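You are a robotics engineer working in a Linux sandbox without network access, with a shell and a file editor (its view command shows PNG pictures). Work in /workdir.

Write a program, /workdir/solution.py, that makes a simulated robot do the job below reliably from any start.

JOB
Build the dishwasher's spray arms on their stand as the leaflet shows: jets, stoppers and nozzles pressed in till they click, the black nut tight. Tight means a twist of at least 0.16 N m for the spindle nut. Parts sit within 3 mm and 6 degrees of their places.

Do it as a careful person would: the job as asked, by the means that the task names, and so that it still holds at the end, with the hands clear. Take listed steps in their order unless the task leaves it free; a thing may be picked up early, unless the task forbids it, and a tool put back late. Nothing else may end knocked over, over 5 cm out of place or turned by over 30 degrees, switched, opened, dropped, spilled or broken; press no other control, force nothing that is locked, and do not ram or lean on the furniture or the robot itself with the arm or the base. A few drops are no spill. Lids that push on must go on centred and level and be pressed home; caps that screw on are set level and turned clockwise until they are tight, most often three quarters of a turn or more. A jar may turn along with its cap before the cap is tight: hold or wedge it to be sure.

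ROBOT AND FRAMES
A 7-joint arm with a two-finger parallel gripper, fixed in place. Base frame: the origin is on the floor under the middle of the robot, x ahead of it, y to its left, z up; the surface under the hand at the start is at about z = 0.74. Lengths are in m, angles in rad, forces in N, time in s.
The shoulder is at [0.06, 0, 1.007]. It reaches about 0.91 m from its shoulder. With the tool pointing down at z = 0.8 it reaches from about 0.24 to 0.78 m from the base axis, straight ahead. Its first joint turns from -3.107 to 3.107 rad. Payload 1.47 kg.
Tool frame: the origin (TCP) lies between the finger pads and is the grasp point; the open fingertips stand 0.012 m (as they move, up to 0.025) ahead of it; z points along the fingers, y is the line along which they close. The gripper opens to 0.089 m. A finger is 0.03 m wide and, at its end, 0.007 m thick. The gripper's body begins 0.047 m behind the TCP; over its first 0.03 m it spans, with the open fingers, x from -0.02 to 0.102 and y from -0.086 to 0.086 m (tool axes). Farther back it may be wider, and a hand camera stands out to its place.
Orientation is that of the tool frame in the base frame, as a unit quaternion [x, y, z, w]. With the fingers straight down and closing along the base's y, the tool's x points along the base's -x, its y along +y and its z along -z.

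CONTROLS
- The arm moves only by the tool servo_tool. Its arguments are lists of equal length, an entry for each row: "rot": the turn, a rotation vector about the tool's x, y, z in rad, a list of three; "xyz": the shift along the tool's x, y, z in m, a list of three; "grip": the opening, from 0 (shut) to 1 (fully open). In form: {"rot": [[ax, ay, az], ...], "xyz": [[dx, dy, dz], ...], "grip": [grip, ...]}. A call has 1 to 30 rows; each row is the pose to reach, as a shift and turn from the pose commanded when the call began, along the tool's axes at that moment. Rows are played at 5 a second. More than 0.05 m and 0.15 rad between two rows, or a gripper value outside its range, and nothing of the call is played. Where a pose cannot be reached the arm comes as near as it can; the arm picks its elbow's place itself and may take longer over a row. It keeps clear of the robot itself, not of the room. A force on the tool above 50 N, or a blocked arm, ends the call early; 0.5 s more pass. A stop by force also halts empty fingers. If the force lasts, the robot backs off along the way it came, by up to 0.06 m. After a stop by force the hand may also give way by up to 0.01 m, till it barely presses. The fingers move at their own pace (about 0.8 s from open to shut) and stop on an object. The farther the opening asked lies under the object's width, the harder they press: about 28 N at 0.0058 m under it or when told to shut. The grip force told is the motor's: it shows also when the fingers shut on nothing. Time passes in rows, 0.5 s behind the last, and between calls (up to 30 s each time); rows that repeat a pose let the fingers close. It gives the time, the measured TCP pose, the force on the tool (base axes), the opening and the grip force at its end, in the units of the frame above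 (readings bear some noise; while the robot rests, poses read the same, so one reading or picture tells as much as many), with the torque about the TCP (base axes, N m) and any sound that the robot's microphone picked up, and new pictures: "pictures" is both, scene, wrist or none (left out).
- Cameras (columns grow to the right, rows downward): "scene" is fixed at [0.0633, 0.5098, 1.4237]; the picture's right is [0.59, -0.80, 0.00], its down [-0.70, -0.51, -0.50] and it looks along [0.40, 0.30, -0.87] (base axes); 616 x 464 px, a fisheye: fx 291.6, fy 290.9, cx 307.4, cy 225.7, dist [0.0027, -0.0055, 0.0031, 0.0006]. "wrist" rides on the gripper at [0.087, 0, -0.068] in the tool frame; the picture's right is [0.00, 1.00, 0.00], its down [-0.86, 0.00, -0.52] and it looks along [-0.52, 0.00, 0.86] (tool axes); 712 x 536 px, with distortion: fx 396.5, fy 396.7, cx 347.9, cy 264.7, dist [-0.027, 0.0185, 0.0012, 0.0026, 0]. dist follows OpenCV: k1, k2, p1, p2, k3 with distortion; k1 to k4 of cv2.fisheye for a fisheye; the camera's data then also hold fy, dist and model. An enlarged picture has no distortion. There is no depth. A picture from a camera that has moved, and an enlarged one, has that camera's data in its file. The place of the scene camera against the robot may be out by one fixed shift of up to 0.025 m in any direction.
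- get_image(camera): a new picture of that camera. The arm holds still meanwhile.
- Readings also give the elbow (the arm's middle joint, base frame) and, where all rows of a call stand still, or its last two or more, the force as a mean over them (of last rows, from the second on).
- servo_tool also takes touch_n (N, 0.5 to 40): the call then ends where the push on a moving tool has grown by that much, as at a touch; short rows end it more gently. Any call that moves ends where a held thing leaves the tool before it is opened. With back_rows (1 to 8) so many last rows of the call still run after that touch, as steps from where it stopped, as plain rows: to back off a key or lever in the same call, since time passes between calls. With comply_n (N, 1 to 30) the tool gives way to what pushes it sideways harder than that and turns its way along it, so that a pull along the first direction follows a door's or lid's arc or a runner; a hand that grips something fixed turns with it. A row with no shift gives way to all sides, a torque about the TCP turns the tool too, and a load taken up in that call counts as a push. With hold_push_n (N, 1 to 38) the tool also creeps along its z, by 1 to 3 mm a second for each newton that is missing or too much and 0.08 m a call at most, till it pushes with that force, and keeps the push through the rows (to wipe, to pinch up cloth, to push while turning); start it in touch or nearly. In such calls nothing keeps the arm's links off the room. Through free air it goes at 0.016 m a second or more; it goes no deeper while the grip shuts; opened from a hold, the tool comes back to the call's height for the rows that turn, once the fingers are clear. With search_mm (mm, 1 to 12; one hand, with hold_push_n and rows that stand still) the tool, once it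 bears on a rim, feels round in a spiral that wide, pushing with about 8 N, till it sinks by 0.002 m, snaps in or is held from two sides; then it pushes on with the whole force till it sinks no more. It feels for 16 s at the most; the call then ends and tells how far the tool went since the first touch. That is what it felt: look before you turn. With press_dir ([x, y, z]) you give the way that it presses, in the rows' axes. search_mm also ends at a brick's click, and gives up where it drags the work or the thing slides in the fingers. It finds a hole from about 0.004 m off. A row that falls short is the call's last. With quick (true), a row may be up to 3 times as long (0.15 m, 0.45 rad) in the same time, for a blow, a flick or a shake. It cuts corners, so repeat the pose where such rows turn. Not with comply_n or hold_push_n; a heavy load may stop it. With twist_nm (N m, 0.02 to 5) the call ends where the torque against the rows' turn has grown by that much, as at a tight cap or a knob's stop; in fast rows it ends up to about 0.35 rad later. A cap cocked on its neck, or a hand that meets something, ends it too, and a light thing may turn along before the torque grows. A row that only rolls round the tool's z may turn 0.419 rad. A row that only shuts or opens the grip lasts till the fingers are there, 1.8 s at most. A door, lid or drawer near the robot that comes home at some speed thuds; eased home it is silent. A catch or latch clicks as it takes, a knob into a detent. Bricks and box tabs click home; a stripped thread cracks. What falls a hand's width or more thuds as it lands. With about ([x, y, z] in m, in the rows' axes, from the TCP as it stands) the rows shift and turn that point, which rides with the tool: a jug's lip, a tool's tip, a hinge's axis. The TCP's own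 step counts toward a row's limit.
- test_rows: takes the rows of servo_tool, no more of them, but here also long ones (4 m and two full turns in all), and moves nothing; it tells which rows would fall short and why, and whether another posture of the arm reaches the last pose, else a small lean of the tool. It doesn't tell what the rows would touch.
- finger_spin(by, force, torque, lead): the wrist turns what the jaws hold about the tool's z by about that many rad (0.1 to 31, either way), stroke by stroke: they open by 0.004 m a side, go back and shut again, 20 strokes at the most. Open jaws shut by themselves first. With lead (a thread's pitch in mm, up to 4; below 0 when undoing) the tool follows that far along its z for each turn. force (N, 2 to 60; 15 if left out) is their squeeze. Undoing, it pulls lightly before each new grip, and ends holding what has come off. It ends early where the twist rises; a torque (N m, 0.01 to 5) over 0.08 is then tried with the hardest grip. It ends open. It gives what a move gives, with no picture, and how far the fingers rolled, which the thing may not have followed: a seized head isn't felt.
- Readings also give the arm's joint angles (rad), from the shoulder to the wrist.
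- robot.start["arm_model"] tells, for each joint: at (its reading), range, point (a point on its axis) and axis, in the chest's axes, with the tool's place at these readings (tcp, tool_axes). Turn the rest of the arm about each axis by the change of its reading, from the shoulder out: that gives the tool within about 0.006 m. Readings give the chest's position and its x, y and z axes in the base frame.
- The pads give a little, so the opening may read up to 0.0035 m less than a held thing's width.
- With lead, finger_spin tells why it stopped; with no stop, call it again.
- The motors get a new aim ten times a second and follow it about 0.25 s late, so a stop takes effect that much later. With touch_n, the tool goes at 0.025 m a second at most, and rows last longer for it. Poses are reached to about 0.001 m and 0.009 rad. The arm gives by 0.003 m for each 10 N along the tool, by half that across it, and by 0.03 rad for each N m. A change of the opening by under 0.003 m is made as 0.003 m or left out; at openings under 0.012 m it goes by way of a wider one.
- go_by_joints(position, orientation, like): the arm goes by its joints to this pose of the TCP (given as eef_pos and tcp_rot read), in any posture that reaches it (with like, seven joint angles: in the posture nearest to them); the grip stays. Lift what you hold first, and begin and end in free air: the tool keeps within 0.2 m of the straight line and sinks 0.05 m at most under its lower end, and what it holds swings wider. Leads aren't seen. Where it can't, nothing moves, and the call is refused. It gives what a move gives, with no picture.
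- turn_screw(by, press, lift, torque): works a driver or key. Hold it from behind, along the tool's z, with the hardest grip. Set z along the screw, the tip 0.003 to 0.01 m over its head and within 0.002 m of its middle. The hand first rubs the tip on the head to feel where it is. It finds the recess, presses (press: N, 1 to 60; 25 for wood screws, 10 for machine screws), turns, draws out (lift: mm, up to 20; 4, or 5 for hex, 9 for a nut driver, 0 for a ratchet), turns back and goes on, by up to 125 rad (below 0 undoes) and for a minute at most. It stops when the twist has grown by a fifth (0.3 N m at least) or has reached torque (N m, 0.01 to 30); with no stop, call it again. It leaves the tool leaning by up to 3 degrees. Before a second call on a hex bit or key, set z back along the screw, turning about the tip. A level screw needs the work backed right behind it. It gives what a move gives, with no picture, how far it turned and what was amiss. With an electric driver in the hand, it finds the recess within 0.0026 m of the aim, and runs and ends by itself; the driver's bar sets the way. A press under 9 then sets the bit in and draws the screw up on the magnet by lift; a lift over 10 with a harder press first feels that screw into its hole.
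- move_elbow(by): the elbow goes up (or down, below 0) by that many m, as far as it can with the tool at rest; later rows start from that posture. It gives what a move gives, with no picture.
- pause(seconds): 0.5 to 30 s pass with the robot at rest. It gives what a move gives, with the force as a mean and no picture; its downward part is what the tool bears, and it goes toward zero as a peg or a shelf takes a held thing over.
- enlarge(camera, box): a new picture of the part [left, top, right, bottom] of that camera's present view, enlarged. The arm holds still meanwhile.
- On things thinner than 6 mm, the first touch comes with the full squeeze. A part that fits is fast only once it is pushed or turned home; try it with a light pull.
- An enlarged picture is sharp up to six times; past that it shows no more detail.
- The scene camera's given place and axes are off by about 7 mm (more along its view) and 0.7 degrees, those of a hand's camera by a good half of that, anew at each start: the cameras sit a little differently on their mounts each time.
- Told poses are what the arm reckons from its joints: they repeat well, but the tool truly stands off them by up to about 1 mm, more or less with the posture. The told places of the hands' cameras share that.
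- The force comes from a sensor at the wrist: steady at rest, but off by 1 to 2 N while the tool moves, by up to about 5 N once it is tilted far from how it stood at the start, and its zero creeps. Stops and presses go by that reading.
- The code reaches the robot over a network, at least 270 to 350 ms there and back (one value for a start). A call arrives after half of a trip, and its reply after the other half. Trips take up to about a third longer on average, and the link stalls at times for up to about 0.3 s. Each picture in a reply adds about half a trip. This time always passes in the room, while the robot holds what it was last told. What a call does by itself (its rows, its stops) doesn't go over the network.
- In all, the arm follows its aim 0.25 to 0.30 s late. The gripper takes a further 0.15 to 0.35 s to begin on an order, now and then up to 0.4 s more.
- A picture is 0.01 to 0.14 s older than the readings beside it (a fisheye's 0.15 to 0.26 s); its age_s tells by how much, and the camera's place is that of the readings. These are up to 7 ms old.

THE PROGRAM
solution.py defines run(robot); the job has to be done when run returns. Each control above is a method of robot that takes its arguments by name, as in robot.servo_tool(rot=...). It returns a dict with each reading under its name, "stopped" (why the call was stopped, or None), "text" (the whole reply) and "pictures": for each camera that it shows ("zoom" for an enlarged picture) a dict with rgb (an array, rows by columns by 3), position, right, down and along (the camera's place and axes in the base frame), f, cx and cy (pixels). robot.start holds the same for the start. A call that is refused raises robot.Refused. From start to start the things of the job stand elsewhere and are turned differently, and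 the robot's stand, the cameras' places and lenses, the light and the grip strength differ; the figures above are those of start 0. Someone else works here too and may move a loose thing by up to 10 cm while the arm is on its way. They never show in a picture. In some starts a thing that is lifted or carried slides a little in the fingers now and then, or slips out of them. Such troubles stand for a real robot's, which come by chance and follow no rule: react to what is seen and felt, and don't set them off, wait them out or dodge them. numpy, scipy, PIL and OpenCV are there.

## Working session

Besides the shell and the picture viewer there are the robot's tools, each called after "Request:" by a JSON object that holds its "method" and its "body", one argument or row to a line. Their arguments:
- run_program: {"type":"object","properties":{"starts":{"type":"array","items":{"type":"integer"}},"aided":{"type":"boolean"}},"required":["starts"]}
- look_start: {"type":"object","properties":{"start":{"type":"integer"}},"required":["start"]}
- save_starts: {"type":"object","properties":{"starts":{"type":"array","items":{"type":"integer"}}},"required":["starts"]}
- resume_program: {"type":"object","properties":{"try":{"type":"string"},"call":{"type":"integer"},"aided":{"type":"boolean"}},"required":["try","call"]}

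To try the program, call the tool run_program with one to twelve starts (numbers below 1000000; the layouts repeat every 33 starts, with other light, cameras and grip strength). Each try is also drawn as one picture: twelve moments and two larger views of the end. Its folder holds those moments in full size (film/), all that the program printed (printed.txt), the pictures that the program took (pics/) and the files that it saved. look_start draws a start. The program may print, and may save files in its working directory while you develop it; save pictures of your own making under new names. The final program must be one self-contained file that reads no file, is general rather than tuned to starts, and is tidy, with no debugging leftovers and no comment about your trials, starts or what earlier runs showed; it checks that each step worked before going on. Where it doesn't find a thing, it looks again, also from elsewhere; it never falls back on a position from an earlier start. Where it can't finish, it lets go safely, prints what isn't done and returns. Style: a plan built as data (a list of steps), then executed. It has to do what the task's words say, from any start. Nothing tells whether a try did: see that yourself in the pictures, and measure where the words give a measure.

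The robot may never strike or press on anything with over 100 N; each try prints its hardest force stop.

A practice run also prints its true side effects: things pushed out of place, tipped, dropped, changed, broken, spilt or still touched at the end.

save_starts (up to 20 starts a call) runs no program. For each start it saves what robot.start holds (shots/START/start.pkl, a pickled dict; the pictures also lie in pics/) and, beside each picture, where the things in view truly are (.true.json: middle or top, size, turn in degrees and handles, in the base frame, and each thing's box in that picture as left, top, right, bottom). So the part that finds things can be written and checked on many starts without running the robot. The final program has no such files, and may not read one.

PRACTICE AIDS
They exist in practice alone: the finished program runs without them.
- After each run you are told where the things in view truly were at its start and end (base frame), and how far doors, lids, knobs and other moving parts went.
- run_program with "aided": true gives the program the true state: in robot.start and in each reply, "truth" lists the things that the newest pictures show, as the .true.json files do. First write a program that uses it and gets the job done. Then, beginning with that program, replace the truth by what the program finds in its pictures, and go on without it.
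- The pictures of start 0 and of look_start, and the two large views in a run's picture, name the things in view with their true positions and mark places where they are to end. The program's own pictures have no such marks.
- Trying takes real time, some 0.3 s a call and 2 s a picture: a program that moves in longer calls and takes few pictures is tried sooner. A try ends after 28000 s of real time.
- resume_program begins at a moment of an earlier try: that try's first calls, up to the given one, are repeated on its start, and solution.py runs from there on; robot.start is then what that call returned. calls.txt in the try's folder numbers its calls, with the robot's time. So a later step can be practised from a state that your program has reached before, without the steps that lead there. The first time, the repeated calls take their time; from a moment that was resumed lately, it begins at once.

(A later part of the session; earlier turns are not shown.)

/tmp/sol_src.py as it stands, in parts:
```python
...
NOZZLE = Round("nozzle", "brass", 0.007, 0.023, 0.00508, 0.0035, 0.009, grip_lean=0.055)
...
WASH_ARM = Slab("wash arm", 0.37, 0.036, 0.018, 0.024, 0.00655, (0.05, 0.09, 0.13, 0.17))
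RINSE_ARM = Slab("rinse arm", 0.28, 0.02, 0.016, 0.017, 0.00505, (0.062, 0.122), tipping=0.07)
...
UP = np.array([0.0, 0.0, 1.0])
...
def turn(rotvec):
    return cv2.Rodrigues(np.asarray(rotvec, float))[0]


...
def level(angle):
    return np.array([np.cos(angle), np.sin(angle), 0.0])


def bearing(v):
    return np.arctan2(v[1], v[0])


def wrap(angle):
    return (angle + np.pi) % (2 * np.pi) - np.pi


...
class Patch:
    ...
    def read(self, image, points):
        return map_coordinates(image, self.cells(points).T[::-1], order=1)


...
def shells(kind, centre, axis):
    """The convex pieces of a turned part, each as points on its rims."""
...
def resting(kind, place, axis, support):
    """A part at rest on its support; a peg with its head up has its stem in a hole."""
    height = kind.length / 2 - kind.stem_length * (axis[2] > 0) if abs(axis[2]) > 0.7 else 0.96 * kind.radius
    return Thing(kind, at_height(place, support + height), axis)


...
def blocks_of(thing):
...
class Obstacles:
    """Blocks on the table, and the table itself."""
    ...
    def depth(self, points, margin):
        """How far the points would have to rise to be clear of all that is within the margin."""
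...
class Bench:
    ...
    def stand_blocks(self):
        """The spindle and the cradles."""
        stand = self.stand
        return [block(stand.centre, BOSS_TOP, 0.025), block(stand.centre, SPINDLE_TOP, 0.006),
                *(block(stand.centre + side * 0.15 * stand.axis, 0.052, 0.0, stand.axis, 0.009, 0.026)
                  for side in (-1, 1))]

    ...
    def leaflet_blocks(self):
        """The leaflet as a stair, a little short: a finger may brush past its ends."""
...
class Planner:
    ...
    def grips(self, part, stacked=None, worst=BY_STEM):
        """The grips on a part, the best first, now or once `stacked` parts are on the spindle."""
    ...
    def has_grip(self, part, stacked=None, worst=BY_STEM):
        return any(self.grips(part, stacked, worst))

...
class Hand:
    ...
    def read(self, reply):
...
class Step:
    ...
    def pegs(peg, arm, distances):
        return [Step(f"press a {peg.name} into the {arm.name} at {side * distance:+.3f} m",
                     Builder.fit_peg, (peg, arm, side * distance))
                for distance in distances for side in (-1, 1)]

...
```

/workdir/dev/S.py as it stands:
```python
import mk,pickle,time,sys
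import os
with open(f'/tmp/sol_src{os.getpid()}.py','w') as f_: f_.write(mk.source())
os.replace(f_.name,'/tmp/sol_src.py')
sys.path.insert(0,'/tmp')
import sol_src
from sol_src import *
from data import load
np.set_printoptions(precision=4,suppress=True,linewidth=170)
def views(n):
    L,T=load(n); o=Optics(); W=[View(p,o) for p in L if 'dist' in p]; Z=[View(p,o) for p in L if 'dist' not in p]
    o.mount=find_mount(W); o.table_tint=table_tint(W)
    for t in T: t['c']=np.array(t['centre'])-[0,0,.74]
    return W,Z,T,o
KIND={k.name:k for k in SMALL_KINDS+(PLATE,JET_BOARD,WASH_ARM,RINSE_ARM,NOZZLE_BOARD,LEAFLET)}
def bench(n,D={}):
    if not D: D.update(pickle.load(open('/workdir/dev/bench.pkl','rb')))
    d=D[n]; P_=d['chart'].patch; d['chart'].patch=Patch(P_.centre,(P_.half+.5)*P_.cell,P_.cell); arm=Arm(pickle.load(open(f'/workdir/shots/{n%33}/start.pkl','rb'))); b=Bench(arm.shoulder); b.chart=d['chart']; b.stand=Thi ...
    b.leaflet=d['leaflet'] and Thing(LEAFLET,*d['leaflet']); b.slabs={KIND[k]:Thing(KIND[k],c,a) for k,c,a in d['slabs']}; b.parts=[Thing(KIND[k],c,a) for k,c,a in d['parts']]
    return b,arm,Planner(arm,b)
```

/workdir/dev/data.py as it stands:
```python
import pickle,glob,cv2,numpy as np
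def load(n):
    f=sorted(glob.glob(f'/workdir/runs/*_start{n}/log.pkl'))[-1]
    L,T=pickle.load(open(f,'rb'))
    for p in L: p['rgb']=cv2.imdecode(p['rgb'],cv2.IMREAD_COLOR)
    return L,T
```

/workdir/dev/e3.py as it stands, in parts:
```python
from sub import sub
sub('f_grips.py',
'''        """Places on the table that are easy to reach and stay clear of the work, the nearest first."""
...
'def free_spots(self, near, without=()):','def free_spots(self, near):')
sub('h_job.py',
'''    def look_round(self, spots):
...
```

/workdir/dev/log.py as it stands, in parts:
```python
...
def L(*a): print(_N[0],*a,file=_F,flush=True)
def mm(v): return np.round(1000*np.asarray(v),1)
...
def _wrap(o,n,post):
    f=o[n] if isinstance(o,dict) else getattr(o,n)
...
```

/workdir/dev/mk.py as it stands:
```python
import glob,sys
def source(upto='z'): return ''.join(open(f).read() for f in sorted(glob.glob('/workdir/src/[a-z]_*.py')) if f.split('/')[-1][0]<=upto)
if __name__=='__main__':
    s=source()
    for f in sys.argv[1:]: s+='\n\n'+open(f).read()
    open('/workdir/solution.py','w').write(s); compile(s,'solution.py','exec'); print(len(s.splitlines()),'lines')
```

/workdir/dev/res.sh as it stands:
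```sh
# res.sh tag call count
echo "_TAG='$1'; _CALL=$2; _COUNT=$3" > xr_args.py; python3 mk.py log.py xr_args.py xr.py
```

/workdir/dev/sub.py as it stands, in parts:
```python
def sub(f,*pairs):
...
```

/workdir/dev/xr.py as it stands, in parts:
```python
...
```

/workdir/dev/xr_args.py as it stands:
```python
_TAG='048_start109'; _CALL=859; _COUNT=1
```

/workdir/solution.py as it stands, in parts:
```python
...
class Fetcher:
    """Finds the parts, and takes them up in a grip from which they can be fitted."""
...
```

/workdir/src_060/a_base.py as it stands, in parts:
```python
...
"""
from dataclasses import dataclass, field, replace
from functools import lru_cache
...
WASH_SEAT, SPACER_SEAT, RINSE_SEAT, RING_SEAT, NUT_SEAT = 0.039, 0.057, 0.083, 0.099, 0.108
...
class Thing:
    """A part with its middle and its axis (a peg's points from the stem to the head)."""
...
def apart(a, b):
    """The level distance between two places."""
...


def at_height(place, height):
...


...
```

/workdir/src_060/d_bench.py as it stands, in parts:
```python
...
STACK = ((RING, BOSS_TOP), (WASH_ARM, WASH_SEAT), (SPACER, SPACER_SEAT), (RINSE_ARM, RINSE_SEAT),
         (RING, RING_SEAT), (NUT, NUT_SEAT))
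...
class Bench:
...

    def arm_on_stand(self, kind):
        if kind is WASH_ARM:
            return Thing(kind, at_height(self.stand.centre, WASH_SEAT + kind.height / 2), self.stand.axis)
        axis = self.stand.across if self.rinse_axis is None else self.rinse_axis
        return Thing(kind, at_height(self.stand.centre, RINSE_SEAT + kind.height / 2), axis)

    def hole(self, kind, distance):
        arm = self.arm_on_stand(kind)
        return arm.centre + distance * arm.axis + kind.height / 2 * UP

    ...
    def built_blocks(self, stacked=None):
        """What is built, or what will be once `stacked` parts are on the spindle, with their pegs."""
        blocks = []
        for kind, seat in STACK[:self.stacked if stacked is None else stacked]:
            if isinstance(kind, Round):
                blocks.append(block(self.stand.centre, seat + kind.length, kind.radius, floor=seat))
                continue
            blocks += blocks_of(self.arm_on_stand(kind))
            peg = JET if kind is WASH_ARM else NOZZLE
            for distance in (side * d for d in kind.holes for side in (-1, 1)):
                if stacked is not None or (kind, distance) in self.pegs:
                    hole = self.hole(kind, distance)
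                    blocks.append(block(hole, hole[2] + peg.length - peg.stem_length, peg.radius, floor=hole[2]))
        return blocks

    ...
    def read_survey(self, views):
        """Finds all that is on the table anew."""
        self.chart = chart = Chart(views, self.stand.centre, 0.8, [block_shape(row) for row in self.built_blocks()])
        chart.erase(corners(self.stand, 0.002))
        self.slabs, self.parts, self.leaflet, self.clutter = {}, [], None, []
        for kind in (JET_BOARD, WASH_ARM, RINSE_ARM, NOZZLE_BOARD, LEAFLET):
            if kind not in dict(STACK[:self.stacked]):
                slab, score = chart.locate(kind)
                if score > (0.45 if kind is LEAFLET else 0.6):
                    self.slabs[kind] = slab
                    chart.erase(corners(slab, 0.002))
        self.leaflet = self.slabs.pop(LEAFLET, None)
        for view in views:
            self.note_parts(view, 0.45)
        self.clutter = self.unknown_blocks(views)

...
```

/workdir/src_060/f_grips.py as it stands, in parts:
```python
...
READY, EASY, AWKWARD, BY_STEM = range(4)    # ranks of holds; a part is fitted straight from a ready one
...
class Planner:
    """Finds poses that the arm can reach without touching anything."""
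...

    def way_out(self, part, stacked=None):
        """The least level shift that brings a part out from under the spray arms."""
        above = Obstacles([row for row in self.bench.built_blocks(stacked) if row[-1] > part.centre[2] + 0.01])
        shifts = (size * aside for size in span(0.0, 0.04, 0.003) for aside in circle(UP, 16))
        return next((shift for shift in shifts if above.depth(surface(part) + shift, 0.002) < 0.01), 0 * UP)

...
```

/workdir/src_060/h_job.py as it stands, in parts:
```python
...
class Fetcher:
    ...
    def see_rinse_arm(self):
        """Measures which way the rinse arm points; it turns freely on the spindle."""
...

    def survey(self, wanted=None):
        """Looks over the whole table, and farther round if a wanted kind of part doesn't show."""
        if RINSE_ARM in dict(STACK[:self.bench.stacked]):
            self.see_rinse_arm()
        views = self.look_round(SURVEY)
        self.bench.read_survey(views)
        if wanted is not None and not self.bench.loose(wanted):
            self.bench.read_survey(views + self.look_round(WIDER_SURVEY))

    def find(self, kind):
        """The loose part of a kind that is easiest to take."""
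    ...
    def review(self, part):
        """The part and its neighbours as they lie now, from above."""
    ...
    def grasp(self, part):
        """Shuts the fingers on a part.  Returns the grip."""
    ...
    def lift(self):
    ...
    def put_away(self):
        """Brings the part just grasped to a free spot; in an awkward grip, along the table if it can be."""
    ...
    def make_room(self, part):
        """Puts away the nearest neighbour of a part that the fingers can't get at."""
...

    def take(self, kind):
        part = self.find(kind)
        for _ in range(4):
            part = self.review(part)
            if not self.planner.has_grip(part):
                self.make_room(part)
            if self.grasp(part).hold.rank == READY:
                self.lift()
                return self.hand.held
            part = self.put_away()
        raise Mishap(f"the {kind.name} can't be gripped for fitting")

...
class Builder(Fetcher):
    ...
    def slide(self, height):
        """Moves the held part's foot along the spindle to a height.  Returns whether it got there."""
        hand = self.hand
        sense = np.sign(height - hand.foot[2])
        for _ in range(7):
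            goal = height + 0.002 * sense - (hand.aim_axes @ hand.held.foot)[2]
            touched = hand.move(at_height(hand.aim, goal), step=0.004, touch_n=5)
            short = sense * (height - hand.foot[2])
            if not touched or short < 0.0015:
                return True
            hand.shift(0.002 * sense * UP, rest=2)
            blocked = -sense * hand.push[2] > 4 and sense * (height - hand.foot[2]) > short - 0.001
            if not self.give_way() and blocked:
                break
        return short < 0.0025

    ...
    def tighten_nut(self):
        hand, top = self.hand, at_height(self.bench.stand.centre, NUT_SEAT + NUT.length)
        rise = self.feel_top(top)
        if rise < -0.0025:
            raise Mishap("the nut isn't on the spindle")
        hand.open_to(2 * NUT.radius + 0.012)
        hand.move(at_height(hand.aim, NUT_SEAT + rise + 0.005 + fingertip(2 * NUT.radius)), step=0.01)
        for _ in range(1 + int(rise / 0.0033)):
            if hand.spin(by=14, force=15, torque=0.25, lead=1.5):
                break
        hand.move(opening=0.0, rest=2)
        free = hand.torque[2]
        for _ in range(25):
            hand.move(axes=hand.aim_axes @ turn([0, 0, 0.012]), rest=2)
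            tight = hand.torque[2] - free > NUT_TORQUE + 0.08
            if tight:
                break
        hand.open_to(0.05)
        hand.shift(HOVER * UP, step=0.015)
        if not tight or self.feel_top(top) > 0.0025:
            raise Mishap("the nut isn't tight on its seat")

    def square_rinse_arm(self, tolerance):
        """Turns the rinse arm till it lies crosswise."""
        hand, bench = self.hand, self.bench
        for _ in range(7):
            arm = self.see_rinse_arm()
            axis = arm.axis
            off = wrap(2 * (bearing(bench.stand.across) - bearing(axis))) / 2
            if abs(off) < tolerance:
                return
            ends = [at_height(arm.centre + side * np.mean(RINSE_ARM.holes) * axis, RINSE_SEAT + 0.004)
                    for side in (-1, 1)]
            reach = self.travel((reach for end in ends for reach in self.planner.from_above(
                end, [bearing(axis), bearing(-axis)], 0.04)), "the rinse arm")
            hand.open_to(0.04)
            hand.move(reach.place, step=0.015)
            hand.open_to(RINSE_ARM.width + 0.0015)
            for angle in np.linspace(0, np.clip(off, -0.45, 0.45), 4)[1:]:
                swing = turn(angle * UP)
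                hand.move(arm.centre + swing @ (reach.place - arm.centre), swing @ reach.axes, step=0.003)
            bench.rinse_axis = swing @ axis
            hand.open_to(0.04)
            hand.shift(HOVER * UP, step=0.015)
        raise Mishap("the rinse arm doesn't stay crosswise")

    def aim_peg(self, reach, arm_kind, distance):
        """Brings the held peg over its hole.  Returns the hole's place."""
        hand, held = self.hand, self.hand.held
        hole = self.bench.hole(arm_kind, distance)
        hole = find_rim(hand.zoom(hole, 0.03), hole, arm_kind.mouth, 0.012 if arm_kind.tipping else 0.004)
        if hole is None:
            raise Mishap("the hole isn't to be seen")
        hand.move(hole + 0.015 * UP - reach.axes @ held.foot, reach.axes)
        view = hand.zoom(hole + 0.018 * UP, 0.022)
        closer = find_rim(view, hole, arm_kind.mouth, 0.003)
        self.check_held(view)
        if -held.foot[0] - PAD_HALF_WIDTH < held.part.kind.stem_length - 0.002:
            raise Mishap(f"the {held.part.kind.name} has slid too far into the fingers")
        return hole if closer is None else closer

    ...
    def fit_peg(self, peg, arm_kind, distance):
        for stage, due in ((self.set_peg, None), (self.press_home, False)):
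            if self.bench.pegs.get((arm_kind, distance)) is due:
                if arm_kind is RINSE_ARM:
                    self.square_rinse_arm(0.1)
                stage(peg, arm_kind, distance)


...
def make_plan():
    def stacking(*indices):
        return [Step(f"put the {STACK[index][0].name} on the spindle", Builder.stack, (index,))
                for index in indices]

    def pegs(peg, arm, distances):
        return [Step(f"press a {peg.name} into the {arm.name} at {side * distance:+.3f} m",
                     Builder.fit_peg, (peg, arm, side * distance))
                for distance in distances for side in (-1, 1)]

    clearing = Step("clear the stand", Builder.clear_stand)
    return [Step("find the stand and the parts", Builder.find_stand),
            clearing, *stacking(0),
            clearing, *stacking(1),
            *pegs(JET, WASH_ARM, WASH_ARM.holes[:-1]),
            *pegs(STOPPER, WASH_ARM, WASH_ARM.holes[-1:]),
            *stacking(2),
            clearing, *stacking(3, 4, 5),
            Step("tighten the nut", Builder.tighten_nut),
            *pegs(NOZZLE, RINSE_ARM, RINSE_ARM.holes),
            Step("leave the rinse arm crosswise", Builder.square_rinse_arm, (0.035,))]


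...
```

```bash
cd /workdir/dev; export OMP_NUM_THREADS=1; cat > t2.py <<'E'
from S import *
import collections
rng=np.random.default_rng(1); C=collections.Counter(); t=time.time()
for n in range(33,66,2):
    b,arm,pl=bench(n); b.parts=[]; b.stacked=6
    b.slabs.pop(WASH_ARM); b.slabs.pop(RINSE_ARM)
    b.pegs={(WASH_ARM,s*d):True for d in WASH_ARM.holes for s in (-1,1)}
    b.pegs.update({(RINSE_ARM,d):True for d in (-0.062,0.062,-0.122)})
    k=0
    while k<14:
        u,v=rng.uniform(-.15,.15),rng.uniform(-.16,.16)
        if rng.random()<0.4: v=np.sign(v)*rng.uniform(0.042,0.05)
        c=b.stand.centre+u*b.stand.axis+v*b.stand.across
        sup=0.008 if abs(v)<0.033 else 0.0
        if sup and abs(u)<0.04: continue
        p=resting(NOZZLE,c,level(rng.uniform(0,7)) if abs(v)>0.05 or sup else level(bearing(b.stand.axis)+rng.normal(0,.2)+np.pi*rng.integers(2)),sup)
        ob=Obstacles(blocks_of(b.stand)+b.stand_blocks()+b.leaflet_blocks()+[r for s in b.slabs.values() for r in blocks_of(s)])
        if ob.depth(np.concatenate(shells(NOZZLE,p.centre,p.axis))+0.001*UP,0.001)>=0: continue
        k+=1; b.parts=[p]; b.rinse_axis=None
        if pl.has_grip(p): C['ok']+=1; continue
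        res=[]
        for sw in (0.5,0.9,1.57,-0.5,-0.9):
            b.rinse_axis=turn(sw*np.sign(u*v)*UP)@b.stand.across
            g=next(pl.grips(p),None); res.append('-' if g is None else str(g.hold.rank))
        C[''.join(res)]+=1
        print(n,'u %.0f v %.0f'%(1000*u,1000*v),'ax %.0f'%np.degrees(wrap(bearing(p.axis)-bearing(b.stand.axis))),res,flush=True)
print(C,time.time()-t)
E
timeout 570 python3 t2.py
```

```text
33 u 4 v 50 ax -170 ['-', '2', '1', '-', '-']
33 u -14 v -117 ax 127 ['1', '0', '1', '1', '1']
33 u 67 v 43 ax -178 ['1', '1', '1', '-', '-']
33 u 102 v 3 ax -13 ['-', '-', '-', '-', '-']
33 u -105 v -6 ax -145 ['-', '-', '-', '-', '-']
35 u -31 v -45 ax -26 ['1', '1', '1', '-', '-']
35 u 13 v -97 ax 142 ['1', '1', '1', '1', '1']
35 u -31 v 50 ax 2 ['1', '1', '1', '-', '-']
37 u -42 v 45 ax -0 ['-', '1', '1', '-', '-']
37 u -2 v 48 ax 7 ['-', '-', '1', '-', '-']
37 u -7 v -46 ax -178 ['-', '1', '1', '-', '-']
37 u 12 v 88 ax -70 ['1', '1', '1', '2', '1']
37 u 45 v 45 ax 4 ['2', '1', '1', '-', '-']
37 u -34 v -44 ax -5 ['1', '1', '1', '-', '-']
39 u 44 v 48 ax -171 ['1', '1', '1', '-', '-']
39 u -67 v 16 ax -115 ['-', '-', '-', '-', '-']
39 u -13 v 45 ax -3 ['-', '-', '2', '-', '-']
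39 u 36 v -50 ax -3 ['1', '1', '1', '-', '-']
39 u 38 v -46 ax 3 ['1', '1', '1', '-', '-']
39 u -6 v 48 ax -178 ['-', '1', '1', '-', '-']
41 u 5 v -46 ax 180 ['-', '1', '1', '-', '-']
41 u 37 v -49 ax -4 ['1', '1', '1', '-', '-']
41 u -36 v 45 ax -175 ['-', '-', '-', '-', '-']
41 u -22 v -121 ax -38 ['1', '0', '0', '0', '0']
41 u -120 v -7 ax -161 ['-', '-', '-', '-', '-']
41 u -66 v 45 ax -6 ['1', '1', '1', '-', '-']
41 u -30 v -48 ax -174 ['1', '1', '1', '-', '-']
43 u -25 v 46 ax 178 ['-', '-', '-', '-', '-']
43 u 10 v -45 ax 12 ['-', '1', '1', '-', '-']
43 u -64 v 48 ax 20 ['1', '1', '1', '-', '-']
43 u -24 v -44 ax -8 ['-', '1', '1', '-', '-']
45 u -24 v -48 ax 175 ['2', '1', '1', '-', '-']
45 u -52 v 48 ax -173 ['1', '1', '1', '-', '-']
45 u 70 v -29 ax -126 ['2', '2', '2', '-', '-']
45 u -26 v 47 ax 171 ['-', '1', '1', '-', '-']
45 u 22 v 92 ax 136 ['1', '0', '0', '2', '0']
47 u -1 v -94 ax 34 ['1', '1', '1', '1', '0']
47 u -42 v 49 ax 10 ['1', '1', '1', '-', '-']
47 u -68 v 46 ax 177 ['1', '1', '1', '-', '-']
47 u 1 v -46 ax 25 ['-', '-', '1', '-', '3']
47 u 24 v 46 ax 21 ['-', '-', '1', '-', '-']
47 u 4 v 93 ax -124 ['1', '0', '1', '1', '1']
47 u -61 v 43 ax 176 ['2', '2', '2', '-', '-']
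49 u -19 v 49 ax 174 ['-', '1', '1', '-', '-']
49 u -5 v -45 ax 21 ['-', '1', '1', '-', '-']
49 u -20 v 124 ax 105 ['1', '1', '1', '1', '1']
49 u -16 v 74 ax -158 ['1', '1', '1', '3', '1']
51 u -16 v -125 ax -65 ['0', '0', '0', '0', '0']
51 u -34 v 45 ax 11 ['-', '2', '2', '-', '-']
53 u 1 v -135 ax 67 ['1', '0', '1', '1', '1']
53 u -4 v -143 ax -17 ['1', '0', '0', '0', '0']
53 u -19 v -44 ax -17 ['-', '1', '1', '-', '-']
53 u -112 v -9 ax -179 ['-', '-', '-', '-', '-']
55 u -50 v 25 ax 165 ['-', '2', '2', '-', '-']
55 u -53 v 44 ax 13 ['2', '1', '1', '-', '-']
55 u 4 v -46 ax 164 ['-', '1', '1', '-', '-']
55 u -58 v 48 ax 2 ['1', '1', '1', '-', '-']
55 u 102 v -15 ax 84 ['-', '-', '-', '-', '-']
55 u 5 v 88 ax 17 ['0', '0', '0', '1', '1']
57 u 19 v -48 ax -17 ['2', '1', '1', '-', '-']
57 u -7 v 44 ax 171 ['-', '-', '2', '-', '-']
57 u 10 v -140 ax 146 ['0', '1', '0', '1', '0']
57 u -53 v 46 ax -3 ['2', '1', '2', '-', '-']
57 u -8 v 44 ax 10 ['-', '-', '2', '-', '-']
57 u 20 v 49 ax 166 ['-', '-', '2', '-', '-']
57 u -10 v 48 ax -155 ['-', '-', '3', '-', '3']
57 u 52 v 45 ax -4 ['2', '2', '2', '-', '-']
57 u -31 v 44 ax 180 ['-', '-', '2', '-', '-']
```

```bash
cd /workdir/dev; export OMP_NUM_THREADS=1; cat > e1.py <<'E'
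from sub import sub
sub('a_base.py','from dataclasses import','from copy import copy\nfrom dataclasses import')
sub('d_bench.py',
'''    def arm_on_stand(self, kind):
        if kind is WASH_ARM:
            return Thing(kind, at_height(self.stand.centre, WASH_SEAT + kind.height / 2), self.stand.axis)
        axis = self.stand.across if self.rinse_axis is None else self.rinse_axis
        return Thing(kind, at_height(self.stand.centre, RINSE_SEAT + kind.height / 2), axis)

    def hole(self, kind, distance):
        arm = self.arm_on_stand(kind)
        return''',
'''    def on_spindle(self, kind):
        return kind in dict(STACK[:self.stacked])

    def arm_on_stand(self, kind, squared=False):
        if kind is WASH_ARM:
            return Thing(kind, at_height(self.stand.centre, WASH_SEAT + kind.height / 2), self.stand.axis)
        axis = self.stand.across if squared or self.rinse_axis is None else self.rinse_axis
        return Thing(kind, at_height(self.stand.centre, RINSE_SEAT + kind.height / 2), axis)

    def swung(self, angle):
        """The bench as it would be with the rinse arm turned by an angle."""
        bench = copy(self)
        bench.rinse_axis = turn(angle * UP) @ self.arm_on_stand(RINSE_ARM).axis
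        return bench

    def hole(self, kind, distance, squared=False):
        arm = self.arm_on_stand(kind, squared)
        return''',
'''        blocks = []
        for kind, seat in STACK[:self.stacked if stacked is None else stacked]:''',
'''        blocks, planned = [], stacked is not None
        for kind, seat in STACK[:stacked if planned else self.stacked]:''',
'blocks += blocks_of(self.arm_on_stand(kind))','blocks += blocks_of(self.arm_on_stand(kind, planned))',
'''                if stacked is not None or (kind, distance) in self.pegs:
                    hole = self.hole(kind, distance)''',
'''                if planned or (kind, distance) in self.pegs:
                    hole = self.hole(kind, distance, planned)''',
'if kind not in dict(STACK[:self.stacked]):','if not self.on_spindle(kind):')
sub('f_grips.py',
'''    def way_out(self, part, stacked=None):''',
'''    def freeing_swing(self, part):
        """How far the rinse arm has to be turned for the fingers to get well at a part."""
        if self.bench.on_spindle(RINSE_ARM) and apart(part.centre, self.bench.stand.centre) < 0.2:
            for is_free, swing in product((Planner.is_handy, Planner.has_grip), (0.0, 0.9, -0.9, 1.4, -1.4)):
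                if is_free(Planner(self.arm, self.bench.swung(swing)), part):
                    return swing
        return 0.0

    def way_out(self, part, stacked=None):''')
s=open('../src/h_job.py').read()
a=s.index('    def square_rinse_arm'); b=s.index('    def aim_peg')
old=s[a:b]
new=old.replace('''    def square_rinse_arm(self, tolerance):
        """Turns the rinse arm till it lies crosswise."""''','''    def turn_rinse_arm(self, direction, tolerance):
        """Turns the rinse arm the shorter way till it lies along a direction."""''').replace('bearing(bench.stand.across) - bearing(axis)','bearing(direction) - bearing(axis)').replace("the rinse arm doesn't stay crosswise","the rinse arm doesn't stay as it is turned")
new+='''    def square_rinse_arm(self, tolerance=0.1):
        self.turn_rinse_arm(self.bench.stand.across, tolerance)

'''
sub('h_job.py',old,'',
'    def survey(self, wanted=None):',new+'    def survey(self, wanted=None):',
'if RINSE_ARM in dict(STACK[:self.bench.stacked]):','if self.bench.on_spindle(RINSE_ARM):',
'self.square_rinse_arm(0.1)','self.square_rinse_arm()',
'''    def take(self, kind):
        part = self.find(kind)
        for _ in range(4):
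            part = self.review(part)
            if not self.planner.has_grip(part):
                self.make_room(part)
            if self.grasp(part).hold.rank == READY:
                self.lift()
                return self.hand.held
            part = self.put_away()
''',
'''    def uncover(self, part):
        """Brings out a part that the rinse arm is in the way of.  Returns the part as it lies then."""
        swing = self.planner.freeing_swing(part)
        if swing:
            self.turn_rinse_arm(self.bench.swung(swing).rinse_axis, 0.08)
            self.grasp(self.review(part))
            part = self.put_away()
            self.square_rinse_arm()
        return part

    def take(self, kind):
        part = self.find(kind)
        for _ in range(5):
            part = self.review(self.uncover(part))
            if not self.planner.has_grip(part):
                self.make_room(part)
            elif self.grasp(part).hold.rank == READY:
                self.lift()
                return self.hand.held
            else:
                part = self.put_away()
''',
'for _ in range(1 + int(rise / 0.0033)):','for _ in range(1 + int((rise + 0.001) / 0.0033)):')
E
python3 e1.py; cat log.py | head -80; grep -n "tighten" -B2 -A25 ../runs/062_start161/log.txt | cut -c1-170 | head -70
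```

```text
import pickle, time, traceback, zlib, collections
np.set_printoptions(precision=4, suppress=True, linewidth=200)
_F=open('log.txt','w'); _N=[0]; _V=[]; _T0=time.time(); _TM=collections.Counter(); _ST={}
G=globals()
def L(*a): print(_N[0],*a,file=_F,flush=True)
def mm(v): return np.round(1000*np.asarray(v),1)
_KINDS={k.name:k for k in SMALL_KINDS+(PLATE,JET_BOARD,WASH_ARM,RINSE_ARM,NOZZLE_BOARD,LEAFLET)}
def _enc(o):
    if isinstance(o,(Round,Slab)): return ('@k',o.name)
    if isinstance(o,Chart): return ('@c',o.patch.centre,o.patch.half,o.patch.cell,zlib.compress(o.table.tobytes()))
    if isinstance(o,(Thing,Bench,Arm,Optics)): return ('@o',type(o).__name__,{k:_enc(v) for k,v in vars(o).items()})
    if isinstance(o,dict): return {_enc(k):_enc(v) for k,v in o.items()}
    if isinstance(o,(list,tuple,set)): return type(o)(_enc(v) for v in o)
    return o.copy() if isinstance(o,np.ndarray) else o
def _dec(o):
    if isinstance(o,tuple) and o and isinstance(o[0],str) and o[0][0]=='@':
        if o[0]=='@k': return _KINDS[o[1]]
        if o[0]=='@c':
            c=Chart.__new__(Chart); c.patch=Patch(o[1],(o[2]+.5)*o[3],o[3]); c.table=np.frombuffer(zlib.decompress(o[4]),np.uint8).reshape(2*o[2]+1,-1).copy(); return c
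        r=G[o[1]].__new__(G[o[1]]); vars(r).update({k:_dec(v) for k,v in o[2].items()}); return r
    if isinstance(o,dict): return {_dec(k):_dec(v) for k,v in o.items()}
    if isinstance(o,(list,tuple,set)): return type(o)(_dec(v) for v in o)
    return o
class _R:
    def __init__(s,r): s._r=r; s.start=r.start; s.Refused=r.Refused; s.last=r.start
    def __getattr__(s,n):
        f=getattr(s._r,n)
        def g(**k):
            _N[0]+=1; t=time.time()
            try: r=f(**k)
            except s.Refused as e: _N[0]-=1; L('REFUSED',n,str(e)[:100],np.round(s.last['joint angles'],2),np.round(k.get('like',0),2)); raise
            _TM[n]+=time.time()-t
            if 'joint angles' in r: s.last=r
            if r.get('heard') or (r.get('stopped') and 'as much as' not in r['stopped']): L('  ',n,r.get('heard'),(r.get('stopped') or '')[:70])
            if n=='finger_spin': L('  spin',r.get('fingers rolled'),mm(r['eef_pos']))
            return r
        return g
def _wrap(o,n,post):
    f=o[n] if isinstance(o,dict) else getattr(o,n)
    def g(*a,**k):
        r=f(*a,**k); post(r,*a,**k); return r
    if isinstance(o,dict): o[n]=g
    else: setattr(o,n,g)
def _pic(r,h,*a):
    r.n=_N[0]; p=dict(r.picture); p['rgb']=cv2.imencode('.jpg',p['rgb'][...,::-1],[1,96])[1]; _V.append((_N[0],p,r.opening))
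_wrap(Hand,'picture',_pic); _wrap(Hand,'zoom',_pic)
def _mv(r,h,*a,**k):
    if k.get('rest') or k.get('touch_n') or k.get('opening')==0: L('    mv',mm(h.place),'d',mm(h.place-h.aim),'F',h.push.round(1),'T',h.torque,'o',mm(h.opening),'touch'*r)
_wrap(Hand,'move',_mv)
_wrap(G,'find_rim',lambda r,v,near,rad,*a,**k:L('  rim',mm(rad),mm(near),None if r is None else mm(r-near)))
_wrap(G,'measure_rinse_arm',lambda r,v,arm,*a:L('  rinse',None if r is None else round(wrap(bearing(r)-bearing(_B.bench.stand.across)),3)))
_wrap(G,'measure_held',lambda r,v,c,ax,rad:L('  held',mm(rad[0]),mm(c),None if r is None else '%s %s'%(mm(r[0]-c),(r[1]-ax).round(3))))
_wrap(Fetcher,'hover_over',lambda g,s,p:L(' grip',p.kind.name,mm(p.centre),p.axis.round(2),'rank',g.hold.rank,'lean',g.hold.lean,'roll',g.hold.roll,'shift',g.hold.shift,'op',g.opening,'w',mm(g.hold.width)))
_wrap(Fetcher,'put_down',lambda p,s:L(' put',p.kind.name,mm(p.centre)))
_wrap(Fetcher,'measure_stand',lambda p,s:L(' stand',mm(s.bench.stand.centre),np.degrees(bearing(s.bench.stand.axis)),'mount',s.hand.optics.mount))
_wrap(Bench,'read_survey',lambda r,b,v:L(' survey',[k.name for k in b.slabs],b.leaflet is not None,len(b.clutter),{k.name:len(b.loose(k)) for k in SMALL_KINDS}))
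_refit=Fetcher.refit
def _rf(s,p,ax):
    c,a=p.centre,p.axis; fp=G['fit_part']; sc=[]
    def w(*x): r=fp(*x); sc.append(round(float(r[1]),2)); return r
    G['fit_part']=w
    try: _refit(s,p,ax)
    finally: G['fit_part']=fp; L('  refit',p.kind.name,mm(c),mm(p.centre-c),round(wrap(bearing(p.axis)-bearing(a)),2),sc)
Fetcher.refit=_rf
_attempt=attempt
def attempt(b,step,*a,**k):
    G['_B']=b; L('STEP',step.name,'%.0fs'%(time.time()-_T0))
    _ST[_N[0]]=_enc((step.name,b.arm,b.bench,b.hand.optics,b.hand.asked,{k:v for k,v in b.hand.lens.items() if k!='rgb'},b.hand.lens['rgb'].shape))
    pickle.dump(_ST,open('states.pkl','wb'))
    return _attempt(b,step,*a,**k)
def restore(robot,tag,call):
    import glob
    name,arm,bench,optics,asked,lens,shape=_dec(pickle.load(open(glob.glob(f'/workdir/runs/{tag}*')[0]+'/states.pkl','rb'))[call])
    return assemble(robot,arm,bench,optics,asked,dict(lens,rgb=np.zeros(shape,np.uint8)),call),name
def assemble(robot,arm,bench,optics,asked,lens,call):
    _N[0]=call; robot.start=dict(robot.start,pictures={'wrist':lens}); b=Builder.__new__(Builder); b.arm,b.bench=arm,bench; b.hand=h=Hand(robot,arm); h.optics=optics; h.asked=asked
    h.read(robot.start); h.aim=h.place; b.planner=Planner(arm,bench); b.tried=[]; G['_B']=b
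    return b
_mi=Mishap.__init__
def _m(s,*a): _mi(s,*a); L('MISHAP',*a,mm(_B.hand.place))
320-608     mv [486.8 205.2 145.4] d [0.  0.  0.2] F [0.4 0.1 0.7] T [ 0.03 -0.07  0.01] o 34.1 touch
321-608   lower True -0.7
322:611 STEP tighten the nut 753s
323-614     mv [486.9 205.2 159.2] d [0.  0.  0.3] F [-0.1 -0.1  0.9] T [ 0.01  0.01 -0.01] o 16.9 touch
324-615   nutrise 6.6
325-618   spin 13.998 [487.3 205.1 882.3]
326-619   spin 13.998 [487.5 205.5 880.6]
327-620     mv [487.5 205.5 140.7] d [0.  0.  0.1] F [ 0.5 -0.5  0.3] T [ 0.09  0.04 -0.02] o 34.1 
328-621     mv [487.5 205.5 140.7] d [0.  0.  0.1] F [ 0.5 -0.4  0.1] T [0.09 0.02 0.02] o 34.1 
329-622     mv [487.5 205.5 140.7] d [0.  0.  0.1] F [ 0.5 -0.3  0.1] T [0.06 0.02 0.01] o 34.1 
330-623     mv [487.5 205.5 140.7] d [0.  0.  0.1] F [ 0.4 -0.5  0.1] T [0.1  0.02 0.02] o 34.1 
331-624     mv [487.5 205.5 140.7] d [0.  0.  0.1] F [ 0.5 -0.3  0. ] T [0.07 0.03 0.02] o 34.1 
332-625     mv [487.5 205.5 140.7] d [0.  0.  0.1] F [ 0.5 -0.2  0. ] T [0.06 0.03 0.01] o 34.1 
333-626     mv [487.5 205.5 140.7] d [0.  0.  0.1] F [ 0.5 -0.4  0. ] T [0.08 0.03 0.02] o 34.1 
334-627     mv [487.5 205.5 140.7] d [0.  0.  0.1] F [ 0.5 -0.5  0. ] T [0.1  0.03 0.01] o 34.1 
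335-628     mv [487.5 205.5 140.6] d [0. 0. 0.] F [ 0.6 -0.4 -0.2] T [0.09 0.04 0.01] o 34.1 
336-629     mv [487.5 205.5 140.6] d [0. 0. 0.] F [ 0.3 -0.2  0. ] T [ 0.06 -0.01  0.02] o 34.1 
337-630     mv [487.5 205.5 140.6] d [0. 0. 0.] F [ 0.5 -0.4  0. ] T [0.08 0.02 0.01] o 34.1 
338-631     mv [487.5 205.5 140.6] d [0. 0. 0.] F [ 0.5 -0.3  0.1] T [0.06 0.03 0.02] o 34.1 
339-632     mv [487.5 205.5 140.6] d [0. 0. 0.] F [ 0.5 -0.3  0. ] T [0.06 0.02 0.03] o 34.1 
340-633     mv [487.5 205.5 140.6] d [0. 0. 0.] F [ 0.6 -0.2  0.1] T [0.05 0.04 0.01] o 34.1 
341-634     mv [487.5 205.5 140.6] d [0. 0. 0.] F [ 0.4 -0.2  0. ] T [0.05 0.03 0.02] o 34.1 
342-635     mv [487.5 205.5 140.6] d [0. 0. 0.] F [ 0.5 -0.2  0.1] T [0.06 0.02 0.01] o 34.1 
343-636     mv [487.5 205.5 140.6] d [0. 0. 0.] F [ 0.5 -0.2  0.1] T [0.05 0.03 0.02] o 34.1 
344-637     mv [487.5 205.5 140.6] d [0. 0. 0.] F [ 0.6 -0.2  0.1] T [0.05 0.03 0.02] o 34.1 
345-638     mv [487.5 205.5 140.6] d [0. 0. 0.] F [ 0.5 -0.2  0. ] T [0.06 0.03 0.01] o 34.1 
346-639     mv [487.5 205.5 140.6] d [0. 0. 0.] F [ 0.6 -0.2  0. ] T [0.05 0.03 0.02] o 34.1 
347-640     mv [487.5 205.5 140.6] d [0. 0. 0.] F [ 0.6 -0.3  0. ] T [0.06 0.03 0.02] o 34.1 
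```

```bash
cd /workdir/dev; export OMP_NUM_THREADS=1; cat >> log.py <<'E'
_wrap(Planner,'freeing_swing',lambda r,s,p:r and L('  SWING',r,p.kind.name,mm(p.centre)))
E
sed -i 's/^_wrap(Planner,.freeing_swing.*$//' log.py; grep -n "^def run" log.py; python3 - <<'E'
s=open('log.py').read()
s=s.replace("_refit=Fetcher.refit","_wrap(Planner,'freeing_swing',lambda r,s,p:r and L('  SWING',r,p.kind.name,mm(p.centre)))\n_refit=Fetcher.refit",1)
open('log.py','w').write(s)
E
sh res.sh 062_start158 919 2; python3 -c "import ast;ast.parse(open('/workdir/solution.py').read())"; grep -n SWING ../solution.py
```

```text
83:def run(robot):
2439 lines
2373:_wrap(Planner,'freeing_swing',lambda r,s,p:r and L('  SWING',r,p.kind.name,mm(p.centre)))
```

Request:
{"method": "resume_program", "body": {
  "try": "062_start158",
  "call": 919
}}

```text
start 158: the program ran to its end; ended at 1957 s after 120 calls; force stops 0; side effects: none; picture: runs/063_start158/film.png
truly, at the start (base frame, m): bearing ring middle [0.644, 0.151, 0.744], turned 95.0 degrees; wash arm middle [0.428, 0.428, 0.749], turned -44.0 degrees; spacer middle [0.507, 0.441, 0.753], turned -82.0 degrees; rinse arm middle [0.144, 0.324, 0.748], turned -35.0 degrees; bearing ring middle [0.789, 0.177, 0.744], turned -114.0 degrees; wash jet middle [0.294, 0.219, 0.748], turned 144.0 degrees; rinse nozzle middle [0.607, 0.197, 0.747], turned -11.0 degrees; rinse nozzle middle [0.62, 0.031, 0.747], turned -39.0 degrees; rinse nozzle middle [0.333, 0.257, 0.747], turned -51.0 degrees; rinse nozzle middle [0.387, 0.293, 0.755], turned -117.0 degrees; spindle nut middle [0.534, 0.228, 0.75], turned -53.0 degrees; nozzle board middle [0.52, 0.096, 0.747], turned -45.0 degrees
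truly, at the end (base frame, m): wash arm middle [0.346, 0.346, 0.788], turned -45.0 degrees; rinse arm middle [0.346, 0.346, 0.831], turned -135.0 degrees; wash jet middle [0.41, 0.283, 0.801], turned -61.0 degrees; wash jet middle [0.283, 0.41, 0.801], turned 174.0 degrees; wash jet middle [0.311, 0.382, 0.801], turned -176.0 degrees; wash jet middle [0.255, 0.439, 0.801], turned -106.0 degrees; wash jet middle [0.382, 0.311, 0.801], turned -117.0 degrees; wash jet middle [0.438, 0.254, 0.801], turned -84.0 degrees; flush stopper middle [0.466, 0.226, 0.801], turned 131.0 degrees; flush stopper middle [0.227, 0.467, 0.801], turned -159.0 degrees; rinse nozzle middle [0.302, 0.302, 0.843], turned -45.0 degrees; rinse nozzle middle [0.26, 0.26, 0.843], turned 134.0 degrees; rinse nozzle middle [0.432, 0.433, 0.842], turned 145.0 degrees; rinse nozzle middle [0.39, 0.39, 0.842], turned 171.0 degrees; spindle nut middle [0.346, 0.347, 0.859], turned -27.0 degrees; nozzle board middle [0.52, 0.096, 0.747], turned -45.0 degrees
```

```bash
cd /workdir/runs/063_start158; cat printed.txt; grep -v "    mv" log.txt | cut -c1-150 | head -70
```

```text
919 STEP press a nozzle into the rinse arm at +0.122 m 998s
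923   rinse 0.008
923   SWING -0.9 nozzle [351.7 275.2   6.7]
925   rinse 0.008
937   rinse -0.426
949   rinse -0.857
952   refit nozzle [352.9 273.2   6.7] [-0.2 -0.4  0. ] 0.01 [0.91]
955   refit nozzle [352.8 272.8   6.7] [-0.2  0.2  0. ] -0.0 [0.91]
956  grip nozzle [352.6 273.    6.7] [ 0.63 -0.77  0.  ] rank 1 lean 0.8 roll 0.0 shift -0.01 op 0.033 w 23.0
970  put nozzle [520.1 320.    6.7]
975   rinse -0.857
987   rinse -0.398
999   rinse 0.006
1002   refit nozzle [523.8 318.6   6.7] [-0.1 -0.5  0. ] -0.02 [0.9]
1005   refit nozzle [523.8 318.1   6.7] [ 0.1 -0.4  0. ] 0.0 [0.81]
1006  grip nozzle [523.9 317.7   6.7] [0.43 0.9  0.  ] rank 0 lean -0.055 roll 0.0 shift -0.015 op 0.024 w 14.0
1012   fixposture [-0.25  0.04  0.41  0.02 -0.26 -0.12  0.12] [-0.3  0.5  0.2]
1017   rim 5.0 [432.2 432.6  99. ] [0.  1.1 0. ]
1019   rim 5.0 [432.2 433.7  99. ] [ 0.2 -0.1  0. ]
1019   held 5.1 [-4.   0.  20.7] [-0.1  0.1  0.1] [0.    0.002 0.003]
1030    servo_tool snap 
1035 STEP leave the rinse arm crosswise 1174s
1039   rinse 0.003
```

View /workdir/runs/063_start158/film.png

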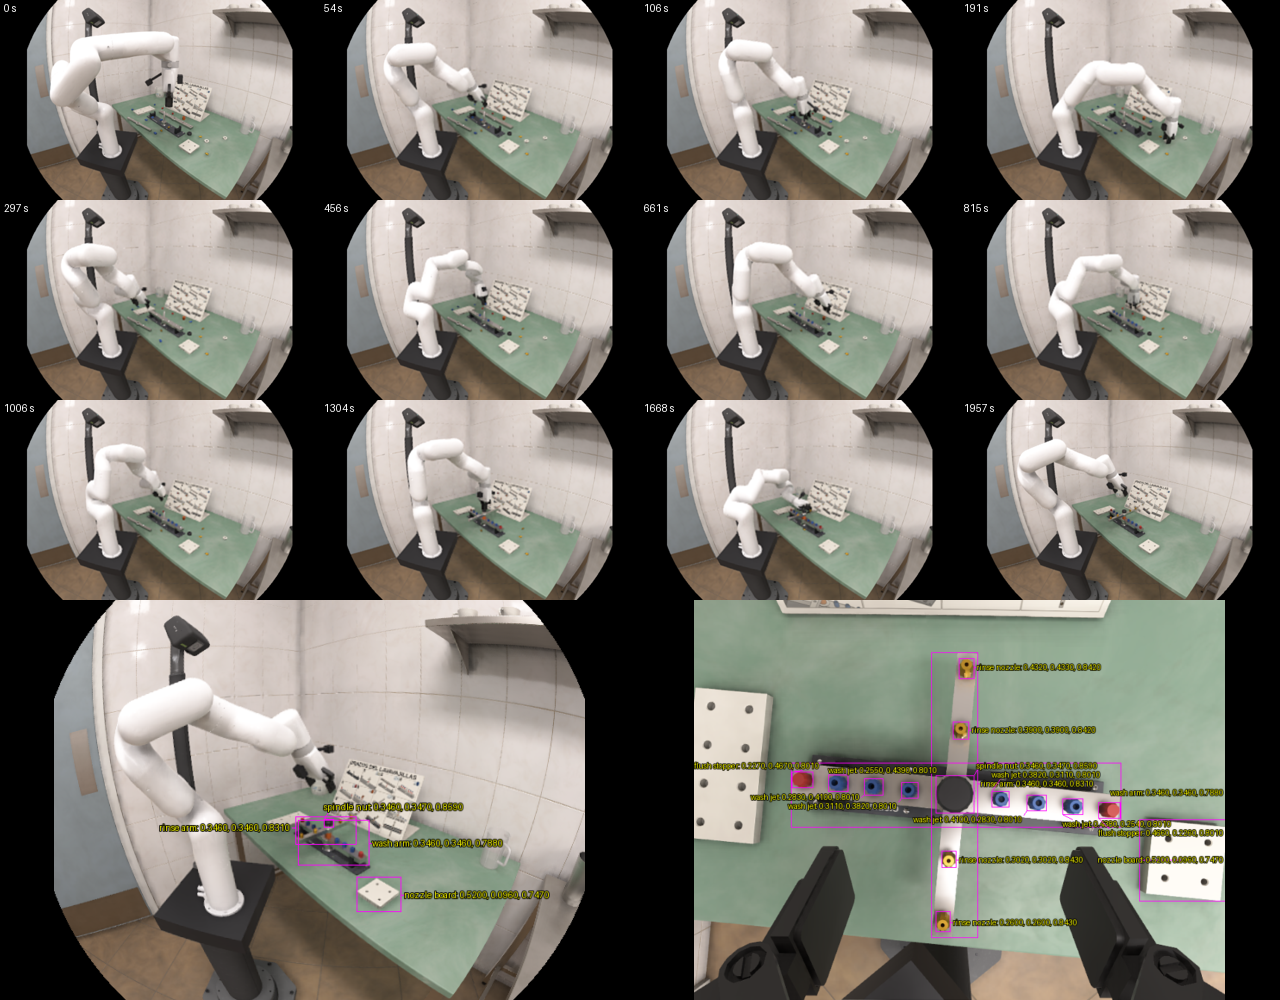

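```bash
cd /workdir/dev; cat > x10.py <<'E'
_fs=Planner.freeing_swing; _once=[1]
def _f2(s,p):
    r=_fs(s,p)
    if r and _once: _once.pop(); return -1.4
    return r
Planner.freeing_swing=_f2
E
python3 mk.py log.py xr_args.py x10.py xr.py
```

```text
2447 lines
```

Request:
{"method": "resume_program", "body": {
  "try": "062_start158",
  "call": 919
}}

```text
start 158: the program ran to its end; ended at 2043 s after 168 calls; force stops 0; side effects: none; picture: runs/064_start158/film.png
truly, at the start (base frame, m): bearing ring middle [0.644, 0.151, 0.744], turned 95.0 degrees; wash arm middle [0.428, 0.428, 0.749], turned -44.0 degrees; spacer middle [0.507, 0.441, 0.753], turned -82.0 degrees; rinse arm middle [0.144, 0.324, 0.748], turned -35.0 degrees; bearing ring middle [0.789, 0.177, 0.744], turned -114.0 degrees; wash jet middle [0.294, 0.219, 0.748], turned 144.0 degrees; rinse nozzle middle [0.607, 0.197, 0.747], turned -11.0 degrees; rinse nozzle middle [0.62, 0.031, 0.747], turned -39.0 degrees; rinse nozzle middle [0.333, 0.257, 0.747], turned -51.0 degrees; rinse nozzle middle [0.387, 0.293, 0.755], turned -117.0 degrees; spindle nut middle [0.534, 0.228, 0.75], turned -53.0 degrees; nozzle board middle [0.52, 0.096, 0.747], turned -45.0 degrees
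truly, at the end (base frame, m): wash arm middle [0.346, 0.346, 0.788], turned -45.0 degrees; spacer middle [0.346, 0.347, 0.81], turned -14.0 degrees; rinse arm middle [0.346, 0.346, 0.831], turned -137.0 degrees; wash jet middle [0.41, 0.283, 0.801], turned -61.0 degrees; wash jet middle [0.283, 0.41, 0.801], turned 174.0 degrees; wash jet middle [0.311, 0.382, 0.801], turned -176.0 degrees; wash jet middle [0.254, 0.438, 0.801], turned -105.0 degrees; wash jet middle [0.382, 0.311, 0.801], turned -116.0 degrees; wash jet middle [0.438, 0.254, 0.801], turned -84.0 degrees; flush stopper middle [0.467, 0.226, 0.801], turned 131.0 degrees; flush stopper middle [0.226, 0.466, 0.801], turned -159.0 degrees; rinse nozzle middle [0.301, 0.304, 0.843], turned -46.0 degrees; rinse nozzle middle [0.257, 0.262, 0.843], turned 133.0 degrees; rinse nozzle middle [0.435, 0.43, 0.842], turned 170.0 degrees; rinse nozzle middle [0.391, 0.389, 0.842], turned 168.0 degrees; spindle nut middle [0.346, 0.347, 0.859], turned -27.0 degrees
```

```bash
cd /workdir/runs/064_start158; cat printed.txt; grep -v "    mv" log.txt | cut -c1-150 | head -40
```

```text
919 STEP press a nozzle into the rinse arm at +0.122 m 0s
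923   rinse 0.008
923   SWING -0.9 nozzle [351.7 275.2   6.7]
925   rinse 0.008
937   rinse -0.424
949   rinse -0.855
961   rinse -1.295
973   rinse -1.383
976   refit nozzle [353.1 273.3   6.7] [ 0.1 -0.4  0. ] -0.01 [0.92]
979   refit nozzle [353.2 272.8   6.7] [-0.5  0.2  0. ] 0.02 [0.91]
980  grip nozzle [352.7 273.1   6.7] [ 0.65 -0.76  0.  ] rank 1 lean 0.8 roll 0.0 shift -0.01 op 0.033 w 23.0
986   fixposture [-0.18  0.    0.29 -0.04  0.61  0.03 -0.49] [0.  0.4 0.4]
989   fixposture [-0.4  -0.02  0.4   0.01  0.26 -0.02 -0.2 ] [ 0.5 -0.3  0.2]
992   fixposture [-0.34  0.03  0.4  -0.02 -0.13  0.1   0.07] [0.3 0.4 0. ]
999  put nozzle [480.1 360.    6.7]
1003   rinse -1.383
1016   rinse -0.935
1028   rinse -0.484
1040   rinse -0.027
1043   refit nozzle [475.5 364.7   6.7] [ 0.  -0.4  0. ] -0.02 [0.92]
1047   refit nozzle [475.5 364.3   6.7] [0.7 1.1 0. ] -0.01 [0.93]
1048  grip nozzle [476.2 365.5   6.7] [-0.64 -0.76  0.  ] rank 0 lean -0.055 roll -0.08 shift -0.015 op 0.024 w 14.0
1056   fixposture [-0.36  0.05  0.5   0.02 -0.25 -0.1   0.15] [0.7 0.3 0.5]
1061   fixposture [-0.25  0.03  0.35  0.01 -0.19 -0.13  0.08] [ 1.  -0.1  0.4]
1065   rim 5.0 [434.9 429.8  99. ] [0.3 1.1 0. ]
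1067   rim 5.0 [435.3 430.9  99. ] [-0.2 -0.1  0. ]
1067   held 5.1 [-3.9  0.  22.2] [1.6 0.1 0.1] [0.    0.002 0.001]
1078    servo_tool snap 
1083 STEP leave the rinse arm crosswise 238s
1087   rinse -0.028
```

```bash
cd /workdir/runs; for d in 055_* 056_* 062_*; do echo -n "$d: "; sed -n '/leave the rinse/,$p' $d/log.txt | grep "  rinse" | awk '{printf "%s ", $3}'; echo; done
```

```text
055_start128: -0.021 
055_start129: 0.0 
055_start131: 0.017 
055_start132: -0.003 
055_start133: -0.004 
055_start134: 0.007 
055_start135: 0.026 
055_start136: -0.019 
055_start137: 0.018 
055_start138: 0.033 
055_start139: -0.031 
055_start140: -0.01 
056_start141: 0.003 
056_start142: -0.001 
056_start143: -0.018 
056_start144: 0.009 
056_start145: -0.018 
056_start146: 
056_start147: 0.016 
056_start148: 
056_start149: 0.004 
056_start150: 0.022 
056_start151: -0.04 -0.017 
056_start152: 
062_start152: 0.012 
062_start153: -0.003 
062_start154: -0.015 
062_start155: 0.014 
062_start156: 
062_start157: 0.0 
062_start158: 
062_start159: -0.007 
062_start160: -0.016 
062_start161: 0.012 
062_start162: -0.001 
062_start163: -0.025 
```

```bash
cd /workdir/dev; cat > e2.py <<'E'
from sub import sub
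sub('h_job.py',
'''        for _ in range(7):
            arm = self.see_rinse_arm()''','''        for count in range(7):
            arm = self.see_rinse_arm()''',
'if abs(off) < tolerance:','if abs(off) < tolerance + 0.004 * count:',
'np.clip(off, -0.45, 0.45)','np.clip(off + 0.006 * np.sign(off), -0.45, 0.45)',
'Builder.square_rinse_arm, (0.035,)','Builder.square_rinse_arm, (0.018,)',
'rinse_axis, 0.08)','rinse_axis, 0.06)')
E
python3 e2.py; python3 mk.py log.py; cp -r ../src ../src_065
```

```text
2423 lines
```

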